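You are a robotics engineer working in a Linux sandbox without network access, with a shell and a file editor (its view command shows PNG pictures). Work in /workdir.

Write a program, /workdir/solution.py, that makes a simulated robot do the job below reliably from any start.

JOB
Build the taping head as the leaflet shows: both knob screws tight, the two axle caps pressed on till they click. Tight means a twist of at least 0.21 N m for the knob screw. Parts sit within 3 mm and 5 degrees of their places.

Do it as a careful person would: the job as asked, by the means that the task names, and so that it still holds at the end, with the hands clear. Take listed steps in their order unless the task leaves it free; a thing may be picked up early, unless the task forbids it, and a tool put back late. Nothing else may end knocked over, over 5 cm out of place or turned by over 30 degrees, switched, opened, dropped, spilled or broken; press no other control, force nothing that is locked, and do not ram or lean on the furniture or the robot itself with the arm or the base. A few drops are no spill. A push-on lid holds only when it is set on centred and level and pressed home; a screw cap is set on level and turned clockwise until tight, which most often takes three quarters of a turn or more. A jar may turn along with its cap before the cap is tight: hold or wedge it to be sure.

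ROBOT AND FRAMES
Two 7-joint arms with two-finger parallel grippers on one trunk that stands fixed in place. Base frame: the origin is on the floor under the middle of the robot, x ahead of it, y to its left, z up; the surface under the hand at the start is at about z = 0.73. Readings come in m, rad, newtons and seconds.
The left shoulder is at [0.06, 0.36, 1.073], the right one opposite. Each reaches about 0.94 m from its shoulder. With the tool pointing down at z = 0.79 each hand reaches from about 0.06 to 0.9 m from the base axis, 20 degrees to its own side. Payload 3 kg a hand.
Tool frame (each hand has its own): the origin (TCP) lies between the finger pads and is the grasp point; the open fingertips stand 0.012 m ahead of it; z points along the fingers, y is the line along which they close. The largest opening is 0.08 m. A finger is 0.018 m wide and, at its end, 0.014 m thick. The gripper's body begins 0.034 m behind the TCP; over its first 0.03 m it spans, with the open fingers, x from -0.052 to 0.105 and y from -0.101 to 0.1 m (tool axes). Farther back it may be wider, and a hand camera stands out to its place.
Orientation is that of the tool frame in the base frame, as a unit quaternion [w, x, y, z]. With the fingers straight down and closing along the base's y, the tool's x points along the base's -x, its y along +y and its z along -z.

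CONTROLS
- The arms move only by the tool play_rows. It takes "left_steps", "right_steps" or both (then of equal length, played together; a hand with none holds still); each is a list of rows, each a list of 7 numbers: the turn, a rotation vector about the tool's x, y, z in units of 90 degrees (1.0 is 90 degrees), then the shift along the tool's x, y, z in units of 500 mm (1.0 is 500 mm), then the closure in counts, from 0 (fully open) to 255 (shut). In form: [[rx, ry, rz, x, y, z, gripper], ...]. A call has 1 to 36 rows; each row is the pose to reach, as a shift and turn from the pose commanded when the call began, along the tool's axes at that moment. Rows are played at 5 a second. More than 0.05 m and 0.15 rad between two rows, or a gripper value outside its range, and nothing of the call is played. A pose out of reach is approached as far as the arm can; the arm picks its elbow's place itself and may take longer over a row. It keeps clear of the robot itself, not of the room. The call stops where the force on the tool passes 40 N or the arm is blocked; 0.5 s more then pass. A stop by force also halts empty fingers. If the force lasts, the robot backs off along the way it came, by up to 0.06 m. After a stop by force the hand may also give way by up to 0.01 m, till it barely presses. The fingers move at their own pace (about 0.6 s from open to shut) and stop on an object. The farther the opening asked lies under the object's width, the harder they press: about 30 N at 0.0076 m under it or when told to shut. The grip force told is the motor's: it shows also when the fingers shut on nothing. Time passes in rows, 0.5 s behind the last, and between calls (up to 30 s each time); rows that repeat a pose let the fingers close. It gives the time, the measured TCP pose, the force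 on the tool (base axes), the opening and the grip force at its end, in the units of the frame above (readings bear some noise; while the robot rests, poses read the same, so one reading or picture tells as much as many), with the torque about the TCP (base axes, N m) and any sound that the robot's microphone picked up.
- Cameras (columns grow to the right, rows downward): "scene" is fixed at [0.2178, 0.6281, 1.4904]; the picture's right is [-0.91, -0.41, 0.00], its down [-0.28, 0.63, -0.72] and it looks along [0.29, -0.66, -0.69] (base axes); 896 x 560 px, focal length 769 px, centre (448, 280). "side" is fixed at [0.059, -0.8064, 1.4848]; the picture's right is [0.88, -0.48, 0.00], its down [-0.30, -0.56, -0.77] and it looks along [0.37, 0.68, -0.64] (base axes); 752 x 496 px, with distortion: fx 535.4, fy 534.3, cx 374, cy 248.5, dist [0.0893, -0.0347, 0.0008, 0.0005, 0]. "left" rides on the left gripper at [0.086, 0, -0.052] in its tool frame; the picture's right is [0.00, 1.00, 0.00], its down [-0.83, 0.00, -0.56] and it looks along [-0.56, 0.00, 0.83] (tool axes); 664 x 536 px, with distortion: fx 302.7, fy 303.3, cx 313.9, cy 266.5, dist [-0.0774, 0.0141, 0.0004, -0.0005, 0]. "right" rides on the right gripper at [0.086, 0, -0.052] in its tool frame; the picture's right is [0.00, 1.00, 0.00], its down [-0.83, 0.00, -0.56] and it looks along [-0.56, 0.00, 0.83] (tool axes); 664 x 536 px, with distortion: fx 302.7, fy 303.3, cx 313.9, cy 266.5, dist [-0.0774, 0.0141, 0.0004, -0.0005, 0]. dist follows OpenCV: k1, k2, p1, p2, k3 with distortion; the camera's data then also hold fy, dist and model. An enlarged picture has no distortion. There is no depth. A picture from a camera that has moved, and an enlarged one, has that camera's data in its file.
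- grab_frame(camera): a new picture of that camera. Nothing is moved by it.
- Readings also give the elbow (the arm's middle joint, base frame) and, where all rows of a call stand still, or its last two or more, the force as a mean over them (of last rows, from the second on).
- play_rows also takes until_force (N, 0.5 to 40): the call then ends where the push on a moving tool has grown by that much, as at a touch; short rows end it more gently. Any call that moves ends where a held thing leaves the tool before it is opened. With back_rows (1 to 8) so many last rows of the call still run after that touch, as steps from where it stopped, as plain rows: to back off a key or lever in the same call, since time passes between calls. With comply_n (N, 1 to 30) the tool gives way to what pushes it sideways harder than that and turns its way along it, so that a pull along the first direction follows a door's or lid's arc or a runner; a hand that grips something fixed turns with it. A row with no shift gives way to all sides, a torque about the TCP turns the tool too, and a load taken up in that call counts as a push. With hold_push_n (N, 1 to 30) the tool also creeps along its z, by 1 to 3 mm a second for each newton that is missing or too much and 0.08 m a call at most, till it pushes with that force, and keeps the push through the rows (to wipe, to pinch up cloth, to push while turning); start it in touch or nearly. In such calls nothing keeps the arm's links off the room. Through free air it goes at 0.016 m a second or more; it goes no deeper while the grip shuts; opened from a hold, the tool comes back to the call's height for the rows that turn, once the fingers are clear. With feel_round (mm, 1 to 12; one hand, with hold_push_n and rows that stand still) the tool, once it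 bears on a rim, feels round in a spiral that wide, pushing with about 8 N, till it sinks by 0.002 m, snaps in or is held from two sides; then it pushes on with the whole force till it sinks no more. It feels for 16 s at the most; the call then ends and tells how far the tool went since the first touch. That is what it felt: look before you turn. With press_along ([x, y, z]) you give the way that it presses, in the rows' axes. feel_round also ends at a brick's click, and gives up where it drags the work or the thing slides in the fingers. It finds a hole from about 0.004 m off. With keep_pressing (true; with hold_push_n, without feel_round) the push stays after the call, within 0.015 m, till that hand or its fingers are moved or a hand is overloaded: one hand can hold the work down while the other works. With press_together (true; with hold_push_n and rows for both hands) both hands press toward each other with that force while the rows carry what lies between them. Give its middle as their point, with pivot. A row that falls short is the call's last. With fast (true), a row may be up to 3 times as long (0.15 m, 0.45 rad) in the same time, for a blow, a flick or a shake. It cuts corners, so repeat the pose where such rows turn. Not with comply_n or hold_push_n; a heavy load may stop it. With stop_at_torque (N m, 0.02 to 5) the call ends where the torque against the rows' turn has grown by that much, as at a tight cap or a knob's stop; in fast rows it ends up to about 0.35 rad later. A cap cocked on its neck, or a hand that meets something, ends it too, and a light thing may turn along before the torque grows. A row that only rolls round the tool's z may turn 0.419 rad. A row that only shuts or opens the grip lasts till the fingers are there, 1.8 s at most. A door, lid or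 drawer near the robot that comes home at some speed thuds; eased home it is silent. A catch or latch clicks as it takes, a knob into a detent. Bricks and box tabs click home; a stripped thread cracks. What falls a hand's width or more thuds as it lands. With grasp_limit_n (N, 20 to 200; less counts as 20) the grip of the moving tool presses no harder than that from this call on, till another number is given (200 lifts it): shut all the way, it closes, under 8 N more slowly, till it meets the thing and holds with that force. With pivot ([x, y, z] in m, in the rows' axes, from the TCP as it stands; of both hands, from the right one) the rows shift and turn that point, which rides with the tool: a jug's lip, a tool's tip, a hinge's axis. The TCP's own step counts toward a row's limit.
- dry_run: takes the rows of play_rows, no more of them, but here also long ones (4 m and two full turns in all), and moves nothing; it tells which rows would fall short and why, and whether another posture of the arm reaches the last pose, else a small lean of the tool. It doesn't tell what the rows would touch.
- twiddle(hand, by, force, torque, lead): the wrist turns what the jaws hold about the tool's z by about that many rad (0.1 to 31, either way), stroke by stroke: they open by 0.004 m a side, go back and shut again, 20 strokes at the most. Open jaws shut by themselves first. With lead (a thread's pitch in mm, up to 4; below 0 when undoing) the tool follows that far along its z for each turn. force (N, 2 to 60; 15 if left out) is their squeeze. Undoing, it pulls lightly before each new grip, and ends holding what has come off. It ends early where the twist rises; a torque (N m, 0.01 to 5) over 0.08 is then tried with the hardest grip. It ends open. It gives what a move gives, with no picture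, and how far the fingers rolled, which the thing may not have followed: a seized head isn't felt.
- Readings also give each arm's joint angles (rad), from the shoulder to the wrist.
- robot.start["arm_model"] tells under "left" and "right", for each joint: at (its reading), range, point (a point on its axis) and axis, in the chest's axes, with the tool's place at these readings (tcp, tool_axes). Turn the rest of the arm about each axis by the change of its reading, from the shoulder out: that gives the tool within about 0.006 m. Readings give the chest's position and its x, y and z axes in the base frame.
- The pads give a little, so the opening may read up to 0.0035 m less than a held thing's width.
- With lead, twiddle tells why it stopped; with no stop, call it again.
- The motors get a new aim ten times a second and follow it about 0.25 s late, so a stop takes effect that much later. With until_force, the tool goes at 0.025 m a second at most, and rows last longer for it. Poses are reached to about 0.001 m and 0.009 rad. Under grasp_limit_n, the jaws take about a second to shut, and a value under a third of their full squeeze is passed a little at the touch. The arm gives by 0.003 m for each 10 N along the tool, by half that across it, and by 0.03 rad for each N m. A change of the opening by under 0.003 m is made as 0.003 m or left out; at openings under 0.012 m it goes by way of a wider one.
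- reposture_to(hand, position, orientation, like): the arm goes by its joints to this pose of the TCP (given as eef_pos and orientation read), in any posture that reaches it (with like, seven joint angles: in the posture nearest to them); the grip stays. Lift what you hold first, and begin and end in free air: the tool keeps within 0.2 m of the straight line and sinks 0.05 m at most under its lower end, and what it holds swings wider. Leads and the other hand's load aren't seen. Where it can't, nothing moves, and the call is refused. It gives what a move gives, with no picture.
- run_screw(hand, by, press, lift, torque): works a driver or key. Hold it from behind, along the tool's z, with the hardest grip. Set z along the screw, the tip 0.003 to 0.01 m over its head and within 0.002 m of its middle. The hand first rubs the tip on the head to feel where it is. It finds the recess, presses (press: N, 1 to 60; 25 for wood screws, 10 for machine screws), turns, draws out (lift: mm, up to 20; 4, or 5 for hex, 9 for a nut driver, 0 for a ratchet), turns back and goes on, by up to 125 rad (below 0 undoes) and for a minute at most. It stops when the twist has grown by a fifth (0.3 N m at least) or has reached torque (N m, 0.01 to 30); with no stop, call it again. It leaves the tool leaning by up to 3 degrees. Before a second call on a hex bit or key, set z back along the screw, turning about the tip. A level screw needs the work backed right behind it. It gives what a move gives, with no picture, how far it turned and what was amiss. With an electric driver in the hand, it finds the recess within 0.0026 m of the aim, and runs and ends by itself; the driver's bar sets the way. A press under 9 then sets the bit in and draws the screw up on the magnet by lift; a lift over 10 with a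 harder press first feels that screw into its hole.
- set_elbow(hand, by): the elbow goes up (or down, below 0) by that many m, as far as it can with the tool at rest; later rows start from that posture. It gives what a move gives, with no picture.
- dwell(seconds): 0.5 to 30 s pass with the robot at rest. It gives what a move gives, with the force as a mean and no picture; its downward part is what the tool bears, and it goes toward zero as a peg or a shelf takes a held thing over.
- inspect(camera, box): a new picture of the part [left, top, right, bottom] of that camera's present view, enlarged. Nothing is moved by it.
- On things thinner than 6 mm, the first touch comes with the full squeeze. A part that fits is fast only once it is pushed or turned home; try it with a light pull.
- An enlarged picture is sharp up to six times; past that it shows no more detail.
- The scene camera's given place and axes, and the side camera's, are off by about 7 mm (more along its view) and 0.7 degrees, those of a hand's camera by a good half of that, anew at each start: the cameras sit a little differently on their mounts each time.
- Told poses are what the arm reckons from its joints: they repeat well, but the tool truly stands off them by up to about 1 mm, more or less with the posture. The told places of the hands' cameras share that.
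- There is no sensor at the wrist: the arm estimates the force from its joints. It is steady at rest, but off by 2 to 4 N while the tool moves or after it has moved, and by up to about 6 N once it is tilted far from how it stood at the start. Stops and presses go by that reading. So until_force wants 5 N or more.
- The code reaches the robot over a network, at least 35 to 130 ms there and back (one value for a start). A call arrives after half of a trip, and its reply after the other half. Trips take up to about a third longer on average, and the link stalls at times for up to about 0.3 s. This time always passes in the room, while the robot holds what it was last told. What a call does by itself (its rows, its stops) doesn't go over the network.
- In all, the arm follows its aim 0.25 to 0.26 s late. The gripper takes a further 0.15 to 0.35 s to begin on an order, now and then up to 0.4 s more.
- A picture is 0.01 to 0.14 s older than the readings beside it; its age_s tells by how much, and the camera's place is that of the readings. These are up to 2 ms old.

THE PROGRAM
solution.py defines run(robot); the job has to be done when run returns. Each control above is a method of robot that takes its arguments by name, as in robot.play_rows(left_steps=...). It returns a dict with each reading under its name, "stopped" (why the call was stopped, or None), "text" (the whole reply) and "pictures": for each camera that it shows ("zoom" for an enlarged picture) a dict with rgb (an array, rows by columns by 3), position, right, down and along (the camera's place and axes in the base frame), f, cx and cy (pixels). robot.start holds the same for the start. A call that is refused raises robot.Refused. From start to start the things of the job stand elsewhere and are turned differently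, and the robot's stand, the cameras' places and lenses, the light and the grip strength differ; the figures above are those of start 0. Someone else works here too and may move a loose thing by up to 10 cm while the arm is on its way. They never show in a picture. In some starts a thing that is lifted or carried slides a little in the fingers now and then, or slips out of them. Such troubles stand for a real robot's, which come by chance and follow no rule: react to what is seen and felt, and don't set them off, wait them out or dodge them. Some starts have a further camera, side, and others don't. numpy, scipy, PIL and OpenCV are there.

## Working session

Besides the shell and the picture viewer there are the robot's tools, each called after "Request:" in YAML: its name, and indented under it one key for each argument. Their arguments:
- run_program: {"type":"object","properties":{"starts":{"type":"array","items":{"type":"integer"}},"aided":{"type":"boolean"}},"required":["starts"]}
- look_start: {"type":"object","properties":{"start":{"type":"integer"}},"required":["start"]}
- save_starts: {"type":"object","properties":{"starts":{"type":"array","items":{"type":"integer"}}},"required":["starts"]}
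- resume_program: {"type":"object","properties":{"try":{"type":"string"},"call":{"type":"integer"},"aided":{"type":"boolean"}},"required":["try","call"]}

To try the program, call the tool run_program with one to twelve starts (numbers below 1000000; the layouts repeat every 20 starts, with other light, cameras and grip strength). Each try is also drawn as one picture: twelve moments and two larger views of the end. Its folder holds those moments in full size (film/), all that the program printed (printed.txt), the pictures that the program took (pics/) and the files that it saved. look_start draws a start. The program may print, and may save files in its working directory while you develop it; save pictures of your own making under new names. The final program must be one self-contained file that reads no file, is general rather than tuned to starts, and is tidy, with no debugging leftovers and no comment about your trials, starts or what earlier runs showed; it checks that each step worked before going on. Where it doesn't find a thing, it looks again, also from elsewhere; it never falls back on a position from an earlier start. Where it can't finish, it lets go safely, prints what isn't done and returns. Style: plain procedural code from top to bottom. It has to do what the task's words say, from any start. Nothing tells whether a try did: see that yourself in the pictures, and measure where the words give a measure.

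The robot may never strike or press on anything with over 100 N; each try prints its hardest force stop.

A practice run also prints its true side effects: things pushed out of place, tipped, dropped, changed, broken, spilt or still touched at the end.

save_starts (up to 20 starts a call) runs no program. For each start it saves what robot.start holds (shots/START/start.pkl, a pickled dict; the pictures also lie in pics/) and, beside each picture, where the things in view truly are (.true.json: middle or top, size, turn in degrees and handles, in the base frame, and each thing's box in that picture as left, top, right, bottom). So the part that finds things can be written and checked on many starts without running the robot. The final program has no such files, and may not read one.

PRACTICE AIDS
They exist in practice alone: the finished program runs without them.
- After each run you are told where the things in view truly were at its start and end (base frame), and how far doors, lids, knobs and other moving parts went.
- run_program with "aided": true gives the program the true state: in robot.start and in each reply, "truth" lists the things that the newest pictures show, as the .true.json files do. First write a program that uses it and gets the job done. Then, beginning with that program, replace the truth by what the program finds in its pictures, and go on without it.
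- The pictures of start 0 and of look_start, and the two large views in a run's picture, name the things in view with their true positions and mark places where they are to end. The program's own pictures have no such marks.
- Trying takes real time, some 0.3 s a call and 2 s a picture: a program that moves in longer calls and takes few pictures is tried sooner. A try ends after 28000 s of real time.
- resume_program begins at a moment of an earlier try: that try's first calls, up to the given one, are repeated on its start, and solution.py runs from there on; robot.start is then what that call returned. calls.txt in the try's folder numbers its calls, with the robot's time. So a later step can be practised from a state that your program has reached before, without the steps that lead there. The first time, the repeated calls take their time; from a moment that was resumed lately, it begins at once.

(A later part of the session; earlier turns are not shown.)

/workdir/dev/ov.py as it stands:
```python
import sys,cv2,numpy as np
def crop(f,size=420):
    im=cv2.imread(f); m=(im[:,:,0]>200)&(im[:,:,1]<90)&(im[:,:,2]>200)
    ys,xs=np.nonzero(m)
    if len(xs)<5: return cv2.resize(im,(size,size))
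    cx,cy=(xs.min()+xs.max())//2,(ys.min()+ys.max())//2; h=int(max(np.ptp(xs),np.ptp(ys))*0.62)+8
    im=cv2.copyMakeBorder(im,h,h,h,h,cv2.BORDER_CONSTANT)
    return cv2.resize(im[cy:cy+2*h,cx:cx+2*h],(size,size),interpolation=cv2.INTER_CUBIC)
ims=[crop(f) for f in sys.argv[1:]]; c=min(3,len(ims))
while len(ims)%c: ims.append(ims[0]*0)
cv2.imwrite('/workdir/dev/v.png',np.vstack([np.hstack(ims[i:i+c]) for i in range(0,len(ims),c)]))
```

```bash
cd /workdir && cat dev/lg.sh; cat dev/sum.py; ls runs | tail -15; grep -n "" runs/018_start55/log.txt | sed -n '/\[9[0-9] /,/\[11[6] /p' | cut -c1-330 | head -70
```

```text
#!/bin/bash
grep -E "$2" /workdir/runs/$1/log.txt | sed -E 's/the force on the tool changed by as much as was asked.*tool got/force/; s/ +/ /g; s/\{.hold_push_n[^}]*\}/SPIRAL/; s/play_rows //' | cut -c1-${3:-220}
import sys,glob,re
for d in sorted(sum((glob.glob(f'/workdir/runs/{a}*') for a in sys.argv[1:]),[])):
    L=open(d+'/log.txt').read().split('\n'); print('#####',d.split('/')[-1],L[-2][:40], '|', open(d+'/printed.txt').read().strip().replace('\n',' / ')[:200])
    step=''; n=0; L=[re.sub(r'\{.hold_push_n[^}]*\}|/ stopped in row 10.*measured one','hold_push',l) for l in L]
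    for l in L:
        l=re.sub(r'the force on the tool changed by as much as was asked; the commanded pose now lies on the row.s line, as far along as the tool got','force',l)
        if '=====' in l: step=l.split('step ')[1]; continue
        m=re.search(r'share ([0-9.]+) n\d+ d\[([^]]*)\] r\[([^]]*)\]',l); show=False
        if m:
            sh=float(m[1]); dd=max(abs(float(x)) for x in m[2].split()); rr=[abs(float(x)) for x in m[3].split()]
            show= sh<0.7 or dd>(4 if 'measure_thing' in l else 1.8) or max(rr[:2])>2
            if 'gone' in l: show=sh<0.35
        elif re.search(r'hold_push|> take .*(cap|screw)' if not step else r'hold_push|40 N|= False|put = None|gap_over = None|FORCED|FAILED|REFUSED|look_for  |set_aside  |Error|File |dry |reposture',l): show=True
        elif 'find' in l and step: show=True
        elif 'stopped' in l and 'twiddle' not in l and not ('screw' in step and 'force |' in l): show=True
        elif 'twiddle' in l and 'stopped' in l and 'torque asked' not in l: show=True
        elif 'heard' in l and 'snap' not in l: show=True
        if show:
            n+=1
            if n<=int(__import__('os').environ.get('N',25)): print(' ',step,'|',re.sub(r'\s+',' ',l)[:230])
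    if n>25: print('  ...',n)
016_start43
016_start44
017_start41
018_start49
018_start50
018_start51
018_start52
018_start53
018_start54
018_start55
018_start56
018_start57
018_start58
018_start59
018_start60
43:[91 137s] < next_move = (lower bush@[ 0.427 -0.113  0.74 ], left, [ 0.4269 -0.1127  0.7494]y-51t0.0, ([0.347  0.0176 0.785 ]y-178t0.0), head@[0.391 0.029 0.78 ]) cpu0.3
44:[91 137s] > take  left lower bush@[ 0.427 -0.113  0.74 ] [-0.      0.      0.0185]y0t0.0
45:[96 141s]  fit measure_thing lower bush share 0.98 n185 d[ 0.  -0.1  0.1] r[-0.  -0.  -2.1]
46:[98 144s]  fit measure_thing lower bush share 0.99 n169 d[-0.2  0.1 -0.5] r[-0.  -0.  -1.6]
47:[100 147s]   play_rows {'until_force': 10} |  | F [1.5, -0.6, 2.1] M [-0.17, 0.42, 0.03] gap 0.0281 z 0.7491
48:[101 148s]  < grasp = True cpu0.0
49:[102 152s] < take = True cpu0.2
50:[102 152s] > put  left head@[0.391 0.029 0.78 ] ([0.044  0.01   0.0547]y0t0.0)
51:[106 156s]   fit grip lower bush share 0.99 n115 d[-0.3  0.5 -0. ] r[ 0.  0. -0.] TRUE d[0.4 0.3 0.9] tilt 0 vs 0.2
52:[107 156s]   fit measure_thing head share 0.97 n791 d[-0.2 -0.2 -0.2] r[-0. -0.  0.]
53:[109 158s]   fit grip lower bush share 0.99 n116 d[-0.2  0.2  0.1] r[ 0. -0.  0.] TRUE d[-0.1  0.1  0. ] tilt 0 vs 0.3
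54:[110 158s]   fit measure_thing head share 0.94 n694 d[ 0.3 -0.2  0.2] r[-0. -0. -0.]
55:[111 159s]  < line_up = [0.3471 0.0172 0.7849]y-108t0.1 cpu0.2
56:[111 159s]  residual [ 0.1 -0.2 44.1]
57:[112 161s]  play_rows {'until_force': 10} | stopped in row 5 (left hand): the force on the tool changed by as much as was asked; the commanded pose now lies on the row's line, as far along as the tool got | F [1.4, -3.3, -0.6] M [0.34, 0.2, 0.18] gap 0.0148 z 0.8415
58:[113 177s]  play_rows {'hold_push_n': 12, 'feel_round': 3, 'press_along': [-0.0020516216791942408, 0.004662419462457445, 0.9999870262624622]} | the left tool went since the first touch: [-0.0028, 0.0011, 0.0] / stops so far: 1, the hardest at 40 N / stopped in row 10 (left hand): the force on the tool passed its limit at 40 N
59:[113 177s]  lowered True [ -2.2   1.1 -12.6]
60:[113 177s] < put = [0.3471 0.0172 0.7849]y-108t0.1 cpu0.3
61:[116 181s]   fit measure_thing head share 0.93 n755 d[-2.5  0.9  0. ] r[ 0.  -0.  -0.4]
```

```bash
cd /workdir && grep -E "^\[4(6[0-9]|7[0-6]) " runs/018_start58/log.txt | cut -c1-420; echo; grep -B14 -A6 -m1 "40 N" runs/018_start60/log.txt | cut -c1-400; grep -c "40 N" runs/018_start60/log.txt; cat runs/018_start60/printed.txt; ls runs/018_start60 | head; tail -5 runs/018_start60/calls.txt
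```

```text
[460 729s] < take = True cpu0.5
[460 729s] > put  right head@[0.522 0.009 0.787] ([0.098  0.048  0.0774]y0t0.0)
[464 732s]   fit grip screw share 1.00 n97 d[-0.3 -0.1 -0. ] r[-0. -0.  0.] TRUE d[-0.8  0.5 -0.1] tilt 0 vs 0.5
[465 732s]   fit measure_thing head share 0.86 n851 d[-0.1  0.9 -0.1] r[-0.   0.1 -0.1]
[467 734s]   fit grip screw share 1.00 n97 d[-0.2 -0.1  0.1] r[ 0. -0.  0.] TRUE d[-0.7  0.6 -0. ] tilt 1 vs 0.5
[468 734s]   fit measure_thing head share 0.89 n736 d[ 0.  -0.   0.1] r[-0.   0.1  0. ]
[469 736s]  < line_up = [ 0.4232 -0.0366  0.8074]y89t0.2 cpu0.9
[469 736s]  residual [ 0.5  0.6 21.6]
[470 738s]  play_rows {'until_force': 10} | stops so far: 1, the hardest at 40 N / stopped in row 9 (right hand): the force on the tool passed its limit at 40 N (the readings are from after the stop); the commanded pose is now the measured one | F [-0.3, 3.1, -2.1] M [-0.17, 0.12, -0.09] gap 0.0262 z 0.8434
[470 738s]  lowered True [-0.3 -0.5  2. ]
[470 738s] < put = [ 0.4232 -0.0366  0.8074]y89t0.2 cpu0.9
[471 802s]  twiddle {'hand': 'right', 'by': 31, 'torque': 0.34, 'lead': 1.25} | stops so far: 1, the hardest at 40 N / fingers rolled: 18.326 / strokes: 7 | F [-0.9, 2.8, -2.5] M [-0.27, -0.13, -0.02] gap 0.0414 z 0.8407
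[472 862s]  twiddle {'hand': 'right', 'by': 31, 'torque': 0.34, 'lead': 1.25} | stops so far: 1, the hardest at 40 N / fingers rolled: 11.275 / strokes: 6 / stopped: the twist at the wrist rose to the torque asked for | F [-0.1, 1.8, -0.5] M [-0.14, 0.07, -0.04] gap 0.0414 z 0.8381
[473 876s]  twiddle {'hand': 'right', 'by': 2, 'torque': 0.34, 'lead': 1.25} | stops so far: 1, the hardest at 40 N / fingers rolled: 0.017 / strokes: 2 / stopped: the twist at the wrist rose to the torque asked for | F [0.9, 0.9, -2.8] M [-0.1, 0.26, 0.04] gap 0.0414 z 0.8382
[476 878s]   fit measure_thing head share 0.82 n782 d[-0.2 -0.6  0. ] r[ 0.1 -0.   0.2]

[552 1013s]  fit measure_thing cap share 1.00 n85 d[-0.1 -0.3 -0.3] r[ 0.  -0.  -0.1]
[554 1017s]   play_rows {'until_force': 10} |  | F [-1.3, -1.4, -0.5] M [0.21, -0.13, 0.25] gap 0.0304 z 0.7461
[555 1018s]  < grasp = True cpu0.0
[556 1022s] < take = True cpu0.5
[556 1022s] > put  right head@[ 0.444 -0.009  0.787] ([ 0.092 -0.038  0.09 ]y0t0.0)
[560 1024s]   fit grip cap share 0.90 n59 d[-0.1  0.1 -0. ] r[ 0. -0. -0.] TRUE d[-0.2 -0.9  0.3] tilt 1 vs 0.4
[561 1024s]   fit measure_thing head share 0.91 n576 d[-0.  -0.3 -0. ] r[-0.1 -0.   0. ]
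[563 1026s]   fit grip cap share 0.92 n59 d[-1.1  0.4  0.3] r[ 0.  -0.1 -0. ] TRUE d[ 0.7 -0.5 -0.6] tilt 0 vs 0.3
[564 1026s]   fit measure_thing head share 0.85 n617 d[-0.1  0.2  0.2] r[ 0. -0.  0.]
[565 1028s]  < line_up = [ 0.4148 -0.1044  0.8204]y86t0.1 cpu1.2
[565 1028s]  residual [-0.4  0.4  8.7]
[566 1030s]  play_rows {'until_force': 10} |  | F [-1.0, 0.9, -0.4] M [0.06, 0.18, 0.38] gap 0.017 z 0.8367
[566 1030s]  lowered True [0.1 0.4 0.4]
[566 1030s] < put = [ 0.4148 -0.1044  0.8204]y86t0.1 cpu1.2
[567 1032s]  play_rows {'until_force': 28} | heard: snap / stops so far: 1, the hardest at 40 N / stopped in row 5 (right hand): the force on the tool passed its limit at 40 N (the readings are from after the stop); the commanded pose is now the measured one | F [-0.6, -0.5, 0.5] M [0.01, 0.13, 0.34] gap 0.0173 z 0.8292
[570 1035s]   fit measure_thing head share 0.87 n670 d[ 0.1 -0.5 -0.2] r[0. 0. 0.]
[571 1035s]   fit seated cap share 1.00 n88 d[-0.2  0.2  0.2] r[ 0.2 -0.  -0. ]
[571 1035s]  < gap_over = 0.0002259794541074056 cpu0.5
[571 1035s] < finish = True cpu0.5
[573 1041s] end
1
calls.txt
film
film.png
log.txt
o0065_sleeve.jpg
o0068_sleeve.jpg
o0071_guide.jpg
o0074_guide.jpg
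o0081_lowerbush.jpg
o0083_lowerbush.jpg
569 1034.9 s play_rows
570 1035.0 s inspect
571 1035.6 s inspect
572 1035.8 s dry_run
573 1040.8 s play_rows
```

```bash
cd /workdir && sed -n '/===== step 9/,/===== step 13/p' runs/018_start52/log.txt | sed -E 's/the force on the tool changed by as much as was asked.*tool got/force/; s/ +/ /g' | cut -c1-200 | grep -v "fit gone" | head -170
```

```text
[342 449s] ===== step 9 sleeve
[344 449s] < next_move = (sleeve@[0.501 0.215 0.764], right, [0.501 0.2152 0.7894]y-263t0.1, ([ 0.5777 -0.1331 0.7444]y-89t0.1), head@[ 0.527 -0.036 0.78 ]) cpu0.4
[344 449s] > take right sleeve@[0.501 0.215 0.764] [0. 0. 0.059]y0t0.0
[349 454s] fit measure_thing sleeve share 0.99 n143 d[1.3 1. 0. ] r[ 0. -0. 0.3]
[351 456s] fit measure_thing sleeve share 0.99 n136 d[ 0.2 -0. -0.1] r[ 0. -0. -0.1]
[353 459s] play_rows {'until_force': 10} | | F [1.0, -1.0, 1.5] M [0.15, 0.14, -0.08] gap 0.0342 z 0.79
[354 460s] < grasp = True cpu0.0
[355 464s] play_rows {} | heard: thud / stopped in row 14 (right hand): the held thing left the tool; the commanded pose is now the measured one | F [-0.7, -0.3, 0.0] M [0.04, -0.03, 0.01] gap 0.0 z 0
[357 466s] > look_for (sleeve@[0.502 0.216 0.893])
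[368 486s] find sleeve ['[0.455 0.234 0.742] 0.52/1.23 t90']
[368 486s] truly [([0.477, 0.059, 0.777], 0), ([0.455, 0.228, 0.741], 90)]
[371 492s] fit measure_thing sleeve share 0.62 n129 d[-0.6 -1.1 -0.1] r[-0. -0. 2.2]
[374 496s] fit measure_thing sleeve share 0.43 n129 d[ 0.3 0.6 -0. ] r[ 0. -0. 1.9]
[374 496s] < confirmed = () cpu0.1
[400 523s] find sleeve ['[0.455 0.234 0.741] 0.53/1.19 t90']
[400 523s] truly [([0.477, 0.059, 0.777], 0), ([0.455, 0.228, 0.741], 90)]
[405 535s] fit measure_thing sleeve share 0.64 n129 d[-0.1 -0.8 -0.1] r[-0. -0. 2.1]
[408 539s] fit measure_thing sleeve share 0.43 n129 d[ 0.7 1. -0.1] r[-0. 0. 1.9]
[408 539s] < confirmed = () cpu0.1
[434 568s] find sleeve ['[0.454 0.23 0.74 ] 0.44/1.09 t90', '[ 0.567 -0.385 0.772] 0.33/0.71 t90']
[434 568s] truly [([0.477, 0.059, 0.777], 0), ([0.455, 0.228, 0.741], 90)]
[439 581s] fit measure_thing sleeve share 0.89 n130 d[-0.7 -2. 0.3] r[-0. -0. 8.]
[439 581s] < confirmed = (sleeve@[0.454 0.228 0.74 ]) cpu0.1
[439 581s] < look_for = None cpu9.3
[439 581s] < take = False cpu9.4
[441 581s] < next_move = (sleeve@[0.454 0.228 0.74 ], left, [0.435 0.2322 0.7459]y-13t0.0, ([0.6213 0.3341 0.741 ]y30t90.0, [0.6338 0.3216 0.741 ]y60t90.0, [0.6508 0.3171 0.741 ]y90t90.0, [0.6678 0.32
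[441 581s] > take left sleeve@[0.454 0.228 0.74 ] [-0.006 -0. 0.053]y-180t90.0
[446 590s] fit measure_thing sleeve share 0.94 n142 d[0.6 0.1 0.7] r[-0. -0. 0.]
[448 592s] fit measure_thing sleeve share 0.92 n137 d[-0.1 -0.2 0.3] r[ 0. 0. -0.]
[450 596s] play_rows {'until_force': 10} | | F [-1.3, 0.5, 2.0] M [0.06, 0.0, 0.25] gap 0.0331 z 0.7471
[451 597s] < grasp = True cpu0.0
[452 600s] < take = True cpu0.1
[452 600s] > put left None ([0.6213 0.3341 0.741 ]y30t90.0, [0.6338 0.3216 0.741 ]y60t90.0, [0.6508 0.3171 0.741 ]y90t90.0, [0.6678 0.3216 0.741 ]y-240t90.0, [0.6802 0.3341 0.741 ]y-210t90.0)
[456 603s] fit grip sleeve share 0.98 n124 d[-0. -0.1 -0.1] r[-0. 0.2 -0.1] TRUE d[0.3 0.8 0.1] tilt 90 vs 89.4
[458 606s] fit grip sleeve share 0.98 n124 d[-0.2 0. -0.1] r[-0. 0. -0.] TRUE d[-0.2 1.3 0.4] tilt 90 vs 90.2
[459 607s] < line_up = [0.6878 0.2416 0.741 ]y-240t90.0 cpu0.1
[459 607s] residual [ 0.2 -0.6 10.1]
[460 609s] play_rows {'until_force': 10} | | F [-1.1, 0.9, 2.1] M [0.09, -0.01, 0.01] gap 0.0209 z 0.7472
[460 609s] lowered True [0.5 0.1 0.5]
[460 609s] < put = [0.6878 0.2416 0.741 ]y-240t90.0 cpu0.1
[460 609s] > leave left [0.6878 0.2416 0.741 ]y-240t90.0
[463 613s] fit measure_thing sleeve share 0.93 n142 d[4.3 2.5 0. ] r[-0. -0. -0.7]
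[463 613s] < leave = None cpu0.1
[465 613s] < next_move = (sleeve@[0.675 0.274 0.741], left, [0.6645 0.2924 0.7467]y-61t25.0, ([0.4908 0.3711 0.73 ]y0t0.0, [0.4908 0.2511 0.73 ]y0t0.0, [0.4308 0.3111 0.73 ]y0t0.0, [ 0.4108 -0.6889 0.
[465 613s] > take left sleeve@[0.675 0.274 0.741] [-0.0057 -0. 0.0555]y-180t65.0
[470 619s] fit measure_thing sleeve share 0.95 n135 d[ 0. -0.5 0. ] r[0. 0. 0.]
[472 622s] fit measure_thing sleeve share 0.96 n141 d[-0. 0.4 0.1] r[ 0. 0. -0.]
[474 625s] play_rows {'until_force': 10} | | F [-0.1, 1.6, 2.7] M [0.1, 0.21, 0.13] gap 0.0346 z 0.7456
[475 626s] < grasp = True cpu0.0
[476 630s] < take = True cpu0.3
[476 630s] > put left None ([0.4908 0.3711 0.73 ]y0t0.0, [0.4908 0.2511 0.73 ]y0t0.0, [0.4308 0.3111 0.73 ]y0t0.0, [ 0.4108 -0.6889 0.73 ]y0t0.0, [ 0.4708 -0.6289 0.73 ]y0t0.0)
[480 635s] fit grip sleeve share 0.98 n130 d[1.3 0. 1.2] r[0. 0.5 0.1] TRUE d[-2. 0.6 -1. ] tilt 1 vs 0.3
[482 638s] fit grip sleeve share 0.98 n129 d[0.1 0.1 0.2] r[ 0. -0.1 0. ] TRUE d[-2. 0.2 -1.1] tilt 1 vs 0.3
[483 639s] < line_up = [0.4308 0.3111 0.73 ]y-230t0.0 cpu0.2
[483 639s] residual [-0.1 -0. 10.3]
[484 641s] play_rows {'until_force': 10} | | F [-2.4, -2.4, 4.5] M [0.04, -0.24, 0.06] gap 0.0209 z 0.786
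[484 641s] lowered True [0.2 0.4 1.2]
[484 641s] < put = [0.4308 0.3111 0.73 ]y-230t0.0 cpu0.3
[484 641s] > leave left [0.4308 0.3111 0.73 ]y-230t0.0
[487 645s] fit measure_thing sleeve share 0.60 n135 d[-1.8 3.5 -0.1] r[ 0. -0. -1.9]
[487 645s] > look_for (sleeve@[0.431 0.311 0.764])
[496 660s] find sleeve ['[0.431 0.311 0.764] 0.73/1.19 t0']
[496 660s] truly [([0.477, 0.059, 0.777], 0), ([0.432, 0.311, 0.764], 0)]
[499 666s] fit measure_thing sleeve share 0.99 n143 d[-0.5 -0.1 0.1] r[ 0. 0. -1.1]
[499 666s] < confirmed = (sleeve@[0.431 0.31 0.764]) cpu0.1
[499 666s] < look_for = None cpu1.2
[499 666s] < leave = None cpu1.2
[501 666s] < next_move = (sleeve@[0.431 0.31 0.764], left, [0.431 0.3104 0.789 ]y-54t0.1, ([ 0.5777 -0.1331 0.7444]y-89t0.1), head@[ 0.527 -0.036 0.78 ]) cpu0.4
[501 666s] > take left sleeve@[0.431 0.31 0.764] [-0. 0. 0.059]y0t0.0
[506 670s] fit measure_thing sleeve share 0.99 n142 d[0.2 0.1 0.1] r[ 0. 0. -0.3]
[508 672s] fit measure_thing sleeve share 0.99 n137 d[ 0.3 0. -0. ] r[-0. -0. -0.1]
[510 675s] play_rows {'until_force': 10} | | F [0.4, 0.6, 1.9] M [0.14, 0.1, 0.13] gap 0.0349 z 0.7896
[511 677s] < grasp = True cpu0.0
[512 680s] < take = True cpu0.1
[512 680s] > put left head@[ 0.527 -0.036 0.78 ] ([0.098 0.048 0.0135]y0t0.0)
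[516 684s] fit grip sleeve share 1.00 n106 d[-0.5 0.2 -0.2] r[ 0.2 -0.1 0. ] TRUE d[-0.4 0.5 -0.2] tilt 0 vs 0.2
[517 684s] fit measure_thing head share 0.84 n902 d[-0.5 -1.1 -0.1] r[0.2 0.2 0.1]
[519 686s] fit grip sleeve share 0.99 n105 d[-0.3 -0.3 0. ] r[-0. -0.1 -0. ] TRUE d[-0.2 0.8 0.4] tilt 0 vs 0.2
[520 686s] fit measure_thing head share 0.87 n845 d[-0.1 -0.3 -0.1] r[ 0.1 0. -0.1]
[521 688s] < line_up = [ 0.5771 -0.1342 0.7437]y-89t0.2 cpu0.6
[521 688s] residual [-0.3 -0.3 84.8]
[522 695s] play_rows {'until_force': 10} | | F [-0.5, -0.5, 0.3] M [0.3, 0.11, 0.15] gap 0.0212 z 0.8032
[522 695s] lowered True [-0.2 0.2 0.2]
[522 695s] < put = [ 0.5771 -0.1342 0.7437]y-89t0.2 cpu0.7
[525 698s] fit measure_thing head share 0.86 n717 d[ 0.2 -0. -0.1] r[ 0.1 0. -0.1]
[526 698s] fit seated sleeve share 0.99 n142 d[-0.1 0.5 0.5] r[-0.1 -0.2 0. ]
[526 698s] < gap_over = 0.00046951258079908076 cpu0.3
[526 698s] < finish = True cpu0.4
[526 698s] ===== step 10 plate
[530 705s] < next_move = (plate@[ 0.51 -0.304 0.744], right, [ 0.5081 -0.3036 0.7504]y90t0.1, ([ 0.5271 -0.0377 0.8113]y-89t0.3), head@[ 0.527 -0.038 0.78 ]) cpu0.1
[533 710s] fit measure_thing head share 0.83 n1459 d[0.9 1.4 0.2] r[-0.1 -0.2 0.1]
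[535 712s] fit measure_thing head share 0.85 n1359 d[-0.1 0.3 -0.1] r[ 0. -0. -0.]
[535 712s] > take right plate@[ 0.51 -0.304 0.744] [ 0. -0.002 0.021]y-180t0.0
[540 716s] fit measure_thing plate share 0.95 n429 d[ 0.2 -0.4 0.1] r[-0. -0.1 -0.1]
[542 719s] fit measure_thing plate share 0.96 n304 d[-0.4 -0.2 0.4] r[-0. -0. 0.]
[544 723s] play_rows {'until_force': 10} | | F [-0.7, -0.4, 0.1] M [0.08, 0.0, 0.14] gap 0.0281 z 0.7514
[545 724s] < grasp = True cpu0.0
[546 727s] < take = True cpu0.4
[546 727s] > put right head@[ 0.528 -0.036 0.78 ] ([ 0. -0. 0.0808]y0t0.0)
[550 731s] fit grip plate share 0.88 n256 d[-0.1 -0.4 0.2] r[-0.3 0.1 0. ] TRUE d[ 1. 0.1 -0.5] tilt 0 vs 0.4
[552 733s] fit grip plate share 0.86 n254 d[ 0. -0.2 -0.2] r[-0.1 -0.1 0. ] TRUE d[ 0.8 0.5 -0.6] tilt 0 vs 0.3
[553 734s] < line_up = [ 0.5278 -0.036 0.8114]y-89t0.1 cpu0.3
[553 734s] residual [ 0.1 0.3 17.9]
[554 736s] play_rows {'until_force': 10} | | F [0.6, -1.1, -4.1] M [0.18, 0.28, -0.01] gap 0.0158 z 0.833
[554 736s] lowered True [ 0.5 -0. 0.1]
[554 736s] < put = [ 0.5278 -0.036 0.8114]y-89t0.1 cpu0.4
[557 739s] fit measure_thing head share 0.95 n182 d[ 0.1 -0.2 -0.2] r[-0. 0. -0.]
[558 739s] fit seated plate share 0.95 n273 d[ 0.4 0.1 -0.2] r[-0. -0. 0.2]
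[558 739s] < gap_over = -0.00016426056642215858 cpu0.3
[558 739s] < finish = True cpu0.3
[558 739s] ===== step 11 screw
[560 739s] < next_move = (screw@[ 0.664 -0.17 0.74 ], right, [ 0.6608 -0.1621 0.7502]y-69t0.0, ([ 0.6153 -0.3711 0.7482]y90t0.0, [ 0.6155 -0.3071 0.7482]y90t0.0), block@[ 0.615 -0.339 0.745]) cpu0.1
[560 739s] > take right screw@[ 0.664 -0.17 0.74 ] [-0.0055 -0. 0.0295]y-180t65.5
[566 748s] fit measure_thing screw share 0.98 n109 d[ 0.7 0.1 -0. ] r[ 0. 0. -0.5]
[568 751s] fit measure_thing screw share 0.97 n87 d[ 0.2 -0.5 0. ] r[ 0. 0. -0.4]
[570 754s] play_rows {'until_force': 10} | | F [0.0, -1.0, 1.4] M [0.06, 0.09, 0.02] gap 0.04 z 0.7508
[571 756s] < grasp = True cpu0.0
[572 759s] < take = True cpu0.2
[572 759s] > put right block@[ 0.615 -0.339 0.745] ([-0.032 0. 0.018]y0t0.0, [0.032 0. 0.018]y0t0.0)
[577 769s] fit grip screw share 0.99 n73 d[-0.2 -0.5 -0.9] r[-0.1 0. -0.1] TRUE d[ 0. 0.5 -0.3] tilt 1 vs 0.1
[578 769s] fit measure_thing block share 0.54 n19 d[ 0.2 -0.2 0. ] r[0. 0. 0.1]
[579 771s] > look_for (block@[ 0.615 -0.339 0.745])
[591 793s] find block ['[ 0.614 -0.341 0.743] 0.98/1.51 t0']
[591 793s] truly []
[594 798s] fit measure_thing block share 1.00 n176 d[-0.3 -0. 0. ] r[ 0. -0. -0.2]
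[594 798s] < confirmed = (block@[ 0.614 -0.341 0.743]) cpu0.1
[594 798s] < look_for = None cpu0.5
[594 798s] < line_up = None cpu0.7
[601 812s] fit grip screw share 1.00 n73 d[ 0.1 -0.3 0.2] r[-0. -0. -0.] TRUE d[-0.1 1. 0.3] tilt 1 vs 0.2
[602 812s] fit measure_thing block share 0.49 n18 d[2. 2. 0.] r[0. 0. 0.1]
[603 814s] > look_for (block@[ 0.614 -0.341 0.743])
[615 836s] find block ['[ 0.614 -0.341 0.744] 0.97/1.51 t0']
[615 836s] truly []
[618 842s] fit measure_thing block share 0.99 n176 d[-0.2 0. 0.2] r[-0. -0. -0.2]
[618 842s] < confirmed = (block@[ 0.614 -0.341 0.744]) cpu0.1
[618 842s] < look_for = None cpu0.5
[618 842s] < line_up = None cpu0.6
[625 855s] fit grip screw share 1.00 n73 d[-0. 0.1 0. ] r[0. 0. 0.] TRUE d[ 0.2 1. -0.3] tilt 0 vs 0.4
[626 855s] fit measure_thing block share 0.57 n20 d[2. 1.6 0. ] r[0. 0. 0.]
[628 858s] fit grip screw share 1.00 n73 d[0. 0.1 0.1] r[ 0. -0. 0.] TRUE d[ 0.1 0.9 -0.2] tilt 1 vs 0.4
[629 858s] fit measure_thing block share 0.31 n11 d[-0.1 -1.4 0.1] r[-0. -0. -0.3]
[630 860s] > look_for (block@[ 0.616 -0.339 0.744])
[642 884s] find block ['[ 0.614 -0.34 0.744] 0.96/1.50 t0']
[642 884s] truly []
[645 889s] fit measure_thing block share 1.00 n176 d[-0.1 0. -0.4] r[ 0. -0. -0.2]
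[645 889s] < confirmed = (block@[ 0.614 -0.34 0.744]) cpu0.1
[645 889s] < look_for = None cpu0.4
[645 889s] < line_up = None cpu0.6
[645 889s] < put = None cpu2.1
[645 889s] > set_aside right
[645 889s] > put right block@[ 0.614 -0.34 0.744] ([-0.032 0. 0.018]y0t0.0, [0.032 0. 0.018]y0t0.0)
[652 902s] fit grip screw share 1.00 n74 d[-0.1 0.2 0. ] r[0. 0. 0.] TRUE d[-0.7 0.3 0.1] tilt 0 vs 0.4
[653 902s] fit measure_thing block share 0.57 n20 d[2.2 1.4 0. ] r[0. 0. 0.]
[655 905s] fit grip screw share 1.00 n73 d[-0. -0.1 -0. ] r[0. 0. 0.] TRUE d[-0.1 1. -0.4] tilt 0 vs 0.2
[656 905s] fit measure_thing block share 0.40 n14 d[-0.2 -1. 0.1] r[-0. -0. -0.3]
[657 908s] > look_for (block@[ 0.616 -0.339 0.744])
[669 931s] find block ['[ 0.614 -0.34 0.745] 0.96/1.50 t0']
[669 931s] truly []
[672 936s] fit measure_thing block share 1.00 n176 d[ 0. -0.4 -0.5] r[ 0. -0. -0.3]
[672 936s] < confirmed = (block@[ 0.614 -0.34 0.744]) cpu0.1
[672 936s] < look_for = None cpu0.4
[672 936s] < line_up = None cpu0.6
[679 949s] fit grip screw share 1.00 n73 d[-0. -0.2 0.1] r[-0. -0. -0.] TRUE d[-0.7 0.7 -0.3] tilt 1 vs 0.3
[680 949s] fit measure_thing block share 0.54 n19 d[2.1 1.4 0. ] r[0. 0. 0.]
[681 951s] > look_for (block@[ 0.614 -0.34 0.744])
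[693 974s] find block ['[ 0.614 -0.341 0.744] 0.96/1.50 t0']
[693 974s] truly []
[696 978s] fit measure_thing block share 1.00 n176 d[-0.2 0.2 -0.3] r[ 0. -0. -0.2]
[696 978s] < confirmed = (block@[ 0.614 -0.34 0.744]) cpu0.1
[696 978s] < look_for = None cpu0.5
```

```bash
cd /workdir && sed -n '/^\[696 978s\] *< look_for/,/===== step 13/p' runs/018_start52/log.txt | sed -E 's/the force on the tool changed by as much as was asked.*tool got/force/; s/ +/ /g' | cut -c1-170 | grep -v "fit gone" | head -75; ls runs/018_start52 | grep -i block | tr '\n' ' '; grep -h "fit measure_thing block" runs/018*/log.txt | awk '{print $7, $8}' | sort -k2 | awk '{n=substr($2,2)+0; if (n<100) print}' | tr '\n' ';'
```

```text
[696 978s] < look_for = None cpu0.5
[696 978s] < line_up = None cpu0.6
[703 993s] fit grip screw share 1.00 n74 d[ 0. -0.1 0.1] r[-0. 0. -0.] TRUE d[-0.4 1.1 0.2] tilt 1 vs 0.3
[704 993s] fit measure_thing block share 0.49 n17 d[ 2.1 1.1 -0. ] r[-0. 0. 0.]
[705 995s] > look_for (block@[ 0.614 -0.34 0.744])
[717 1018s] find block ['[ 0.614 -0.341 0.744] 0.97/1.51 t0']
[717 1018s] truly []
[720 1023s] fit measure_thing block share 1.00 n176 d[-0.1 0.1 -0.1] r[-0. -0. -0.2]
[720 1023s] < confirmed = (block@[ 0.614 -0.341 0.744]) cpu0.1
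[720 1023s] < look_for = None cpu0.5
[720 1023s] < line_up = None cpu0.6
[720 1023s] < put = None cpu1.9
[720 1023s] > put right None ([0.6349 0.3511 0.7332]y0t65.5, [0.637 0.3431 0.7332]y30t65.5, [0.6428 0.3373 0.7332]y60t65.5, [0.6508 0.3352 0.7332]y90t65.5, [0.6587 0.3373
[726 1032s] fit grip screw share 0.97 n74 d[0.1 0.7 0.3] r[ 0. -0. 0.1] TRUE d[0.4 0.8 0.3] tilt 65 vs 65.6
[728 1035s] fit grip screw share 0.99 n74 d[0. 0.4 0.1] r[0. 0. 0.] TRUE d[0.4 0.5 0.3] tilt 65 vs 65.6
[729 1036s] < line_up = [ 0.5046 -0.521 0.7332]y-150t65.5 cpu0.1
[729 1036s] residual [ 0.2 0.1 10. ]
[730 1038s] play_rows {'until_force': 10} | | F [-0.6, 0.2, -0.5] M [-0.02, 0.0, -0.21] gap 0.0266 z 0.7507
[730 1038s] lowered True [ 0.1 -0. -0.1]
[730 1038s] < put = [ 0.5046 -0.521 0.7332]y-150t65.5 cpu0.1
[730 1038s] > leave right [ 0.5046 -0.521 0.7332]y-150t65.5
[733 1042s] fit measure_thing screw share 1.00 n109 d[ 0.5 -0.3 -0.1] r[-0. 0. 1.]
[733 1042s] < leave = None cpu0.1
[733 1042s] < set_aside = None cpu2.2
[735 1042s] < next_move = (screw@[ 0.491 -0.529 0.74 ], right, [ 0.4817 -0.5349 0.7497]y31t25.0, ([ 0.614 -0.3725 0.7469]y90t0.1, [ 0.6141 -0.3085 0.7469]y90t0.1), block@
[735 1042s] > take right screw@[ 0.491 -0.529 0.74 ] [-0.0039 -0. 0.0316]y-180t40.5
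[740 1046s] fit measure_thing screw share 0.99 n88 d[-0.2 0.2 -0. ] r[-0. 0. -0.2]
[742 1048s] fit measure_thing screw share 0.97 n64 d[0.2 0. 0. ] r[-0. 0. 0.1]
[744 1053s] play_rows {'until_force': 10} | | F [0.7, -0.4, -1.0] M [0.11, 0.09, 0.08] gap 0.0396 z 0.7501
[745 1054s] < grasp = True cpu0.0
[746 1057s] < take = True cpu0.2
[746 1057s] > put right block@[ 0.614 -0.341 0.744] ([-0.032 0. 0.018]y0t0.0, [0.032 0. 0.018]y0t0.0)
[750 1061s] fit grip screw share 1.00 n76 d[ 0.1 -0.2 -0. ] r[-0. 0. -0.] TRUE d[ 0.6 -0.4 -0.1] tilt 0 vs 0.3
[751 1061s] fit measure_thing block share 1.00 n92 d[1.5 1.1 0.4] r[-0. -0. 0.]
[753 1064s] fit grip screw share 1.00 n73 d[ 0.1 0.1 -0. ] r[-0. 0. -0.] TRUE d[ 0.7 -1. 0.3] tilt 1 vs 0.2
[754 1064s] fit measure_thing block share 1.00 n81 d[-0.4 -0.1 0.5] r[ 0. -0. -0.1]
[755 1065s] < line_up = [ 0.615 -0.3715 0.7479]y-140t0.1 cpu0.2
[755 1065s] residual [ 0.3 0.7 15.6]
[756 1067s] play_rows {'until_force': 10} | | F [-2.0, -0.1, 0.8] M [-0.04, -0.06, 0.05] gap 0.0266 z 0.7808
[756 1067s] lowered True [-0.1 -0.3 0.3]
[756 1067s] < put = [ 0.615 -0.3715 0.7479]y-140t0.1 cpu0.2
[756 1067s] > leave right [ 0.615 -0.3715 0.7479]y-140t0.1
[759 1071s] fit measure_thing screw share 1.00 n85 d[ 0. -1. -0.] r[ 0. -0. 1.6]
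[759 1071s] < leave = None cpu0.1
[761 1071s] < next_move = (screw@[ 0.615 -0.372 0.765], right, [ 0.6149 -0.3724 0.7808]y41t0.1, ([0.4777 0.0608 0.808 ]y-89t0.1), head@[ 0.528 -0.036 0.788]) cpu0.0
[761 1071s] > take right screw@[ 0.615 -0.372 0.765] [-0. 0. 0.033]y0t0.0
[766 1076s] fit measure_thing screw share 1.00 n88 d[0.4 0.5 0.2] r[ 0. -0. -0.3]
[768 1078s] fit measure_thing screw share 0.97 n96 d[ 0.1 -0.1 0.1] r[ 0. -0. -0.2]
[770 1081s] play_rows {'until_force': 10} | | F [-0.1, -1.7, 0.3] M [0.09, 0.14, -0.09] gap 0.0396 z 0.7813
[771 1082s] < grasp = True cpu0.0
[772 1085s] < take = True cpu0.2
[772 1085s] > put right head@[ 0.528 -0.036 0.788] ([-0.098 -0.048 0.0774]y0t0.0)
[776 1090s] fit grip screw share 0.99 n98 d[-0.2 -0.4 -0.2] r[ 0. -0.1 0. ] TRUE d[1.1 0. 0.7] tilt 0 vs 0.1
[777 1090s] fit measure_thing head share 0.96 n439 d[-0. -0. -0.2] r[ 0. -0.3 -0. ]
[779 1092s] fit grip screw share 1.00 n98 d[-0.1 0.1 -0. ] r[ 0. -0.1 0. ] TRUE d[1.3 0.5 0.4] tilt 0 vs 0.2
[780 1092s] fit measure_thing head share 0.93 n378 d[-0.1 0.2 -0.2] r[0.1 0. 0. ]
[781 1094s] < line_up = [0.4775 0.0609 0.8075]y-269t0.3 cpu0.7
[781 1094s] residual [-0.2 -0.6 21.9]
[782 1096s] play_rows {'until_force': 10} | | F [0.7, -0.9, 4.3] M [-0.09, 0.46, 0.0] gap 0.0266 z 0.8427
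[782 1096s] lowered True [-0.4 0. 2.2]
[782 1096s] < put = [0.4775 0.0609 0.8075]y-269t0.3 cpu0.8
[783 1163s] twiddle {'hand': 'right', 'by': 31, 'torque': 0.34, 'lead': 1.25} | fingers rolled: 18.85 / strokes: 7 | F [0.2, -1.2, 0.6] M [0.07, 0.17, -0.09] gap 0.0421 z
[784 1224s] twiddle {'hand': 'right', 'by': 31, 'torque': 0.34, 'lead': 1.25} | fingers rolled: 10.821 / strokes: 6 / stopped: the twist at the wrist rose to the torque a
[785 1235s] twiddle {'hand': 'right', 'by': 2, 'torque': 0.34, 'lead': 1.25} | fingers rolled: 2.007 / strokes: 2 | F [0.5, 0.5, -1.0] M [-0.11, 0.09, -0.06] gap 0.0418 z
[786 1269s] twiddle {'hand': 'right', 'by': 2, 'torque': 0.34, 'lead': 1.25} | fingers rolled: 2.007 / strokes: 3 | F [-0.1, -0.3, -0.2] M [0.02, 0.18, -0.22] gap 0.0421 
[787 1283s] twiddle {'hand': 'right', 'by': 2, 'torque': 0.34, 'lead': 1.25} | fingers rolled: 0.297 / strokes: 2 / stopped: the twist at the wrist rose to the torque ask
[790 1286s] fit measure_thing head share 0.87 n789 d[-0.3 -0.7 -0.1] r[-0.2 0.2 0.2]
[791 1286s] fit seated screw share 0.97 n96 d[0.1 0.2 0.2] r[-0.1 -0. 0. ]
[791 1286s] < gap_over = 0.000177926476153778 cpu0.4
[791 1286s] < finish = True cpu0.5
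[791 1286s] ===== step 12 screw
[793 1286s] < next_move = (screw@[ 0.655 -0.406 0.74 ], right, [ 0.6577 -0.4165 0.7495]y-255t25.0, ([ 0.615 -0.3715 0.7479]y90t0.1, [ 0.6152 -0.3075 0.7478]y90t0.1), bloc
[793 1286s] > take right screw@[ 0.655 -0.406 0.74 ] [-0.0039 0. 0.0316]y-180t40.5
[799 1295s] fit measure_thing screw share 0.97 n88 d[-0. 0.4 0.1] r[-0. -0. -2.2]
[801 1297s] fit measure_thing screw share 0.97 n64 d[-0.1 0.3 0.4] r[-0. -0. 0.2]
o0578_block.jpg o0594_block.jpg o0602_block.jpg o0618_block.jpg o0626_block.jpg o0629_block.jpg o0645_block.jpg o0653_block.jpg o0656_block.jpg o0672_block.jpg o0680_block.jpg o0696_block.jpg o0704_block.jpg o0720_block.jpg o0751_block.jpg o0754_block.jpg o0810_block.jpg o0813_block.jpg 0.31 n11;0.40 n14;0.49 n17;0.49 n18;0.54 n19;0.54 n19;0.57 n20;0.57 n20;0.57 n20;0.80 n28;1.00 n39;1.00 n39;1.00 n41;1.00 n44;1.00 n45;1.00 n46;1.00 n64;1.00 n65;1.00 n71;1.00 n72;1.00 n72;1.00 n72;1.00 n73;1.00 n73;1.00 n74;1.00 n74;1.00 n76;1.00 n78;1.00 n80;1.00 n81;1.00 n84;1.00 n84;1.00 n92;1.00 n95;
```

```bash
cd /workdir && python dev/ov.py runs/018_start52/o0371_sleeve.jpg runs/018_start52/o0374_sleeve.jpg runs/018_start52/o0578_block.jpg runs/018_start52/o0487_sleeve.jpg; grep -h twiddle runs/018*/log.txt | sed -E "s/.*'by': ([0-9]+).*rolled: ([0-9.]+) \/ strokes: ([0-9]+)( \/ stopped: (.{0,40}))?.*/by\1 \2 s\3 \5/" | sed 's/the twist at the wrist rose to the torqu/T/' | tr '\n' ';' | sed 's/by31 1[789]/\nby31 18/g'
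```

```text
by31 18.85 s7 ;by31 10.821 s6 T;by2 0.017 s2 T;
by31 18.675 s7 ;by31 10.838 s6 T;by2 0.017 s2 T;by31 16.057 s6 ;by31 13.788 s7 T;by2 0.541 s2 T;
by31 18.024 s7 ;by31 11.275 s6 T;by2 0.506 s2 T;
by31 18.024 s7 ;by31 10.559 s6 T;by2 0.017 s2 T;
by31 18.85 s7 ;by31 10.821 s6 T;by2 2.007 s2 ;by2 0.227 s2 T;
by31 18.85 s7 ;by31 10.821 s6 T;by2 2.007 s2 ;by2 2.007 s3 ;by2 0.297 s2 T;
by31 18.85 s7 ;by31 10.821 s7 T;by2 0.017 s2 T;
by31 18.85 s7 ;by31 10.769 s6 T;by2 0.017 s2 T;
by31 18.5 s7 ;by31 11.275 s6 T;by2 0.035 s2 T;
by31 18.85 s7 ;by31 10.821 s6 T;by2 0.035 s2 T;
by31 18.024 s7 ;by31 10.647 s7 T;by2 1.1 s3 T;
by31 18.85 s7 ;by31 10.821 s6 T;by2 0.017 s2 T;
by31 18.024 s7 ;by31 10.385 s7 T;by2 0.017 s2 T;
by31 18.85 s7 ;by31 10.838 s6 T;by2 1.03 s2 T;
by31 18.85 s7 ;by31 10.838 s6 T;by2 2.007 s3 ;by2 1.676 s4 T;
by31 18.151 s7 ;by31 11.275 s6 T;by2 0.035 s2 T;
by31 18.024 s7 ;by31 10.821 s6 T;by2 0.017 s2 T;
by31 18.5 s7 ;by31 11.275 s6 T;by2 0.035 s2 T;
by31 18.326 s7 ;by31 11.275 s6 T;by2 0.017 s2 T;
by31 18.85 s7 ;by31 11.537 s6 T;by2 2.007 s4 ;by2 0.035 s2 T;
by31 18.024 s7 ;by31 10.385 s6 T;by2 0.035 s2 T;
by31 18.85 s7 ;by31 10.821 s6 T;by2 2.007 s3 ;by2 0.035 s2 T;
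by31 18.85 s7 ;by31 10.838 s7 T;by2 0.524 s2 T;
```

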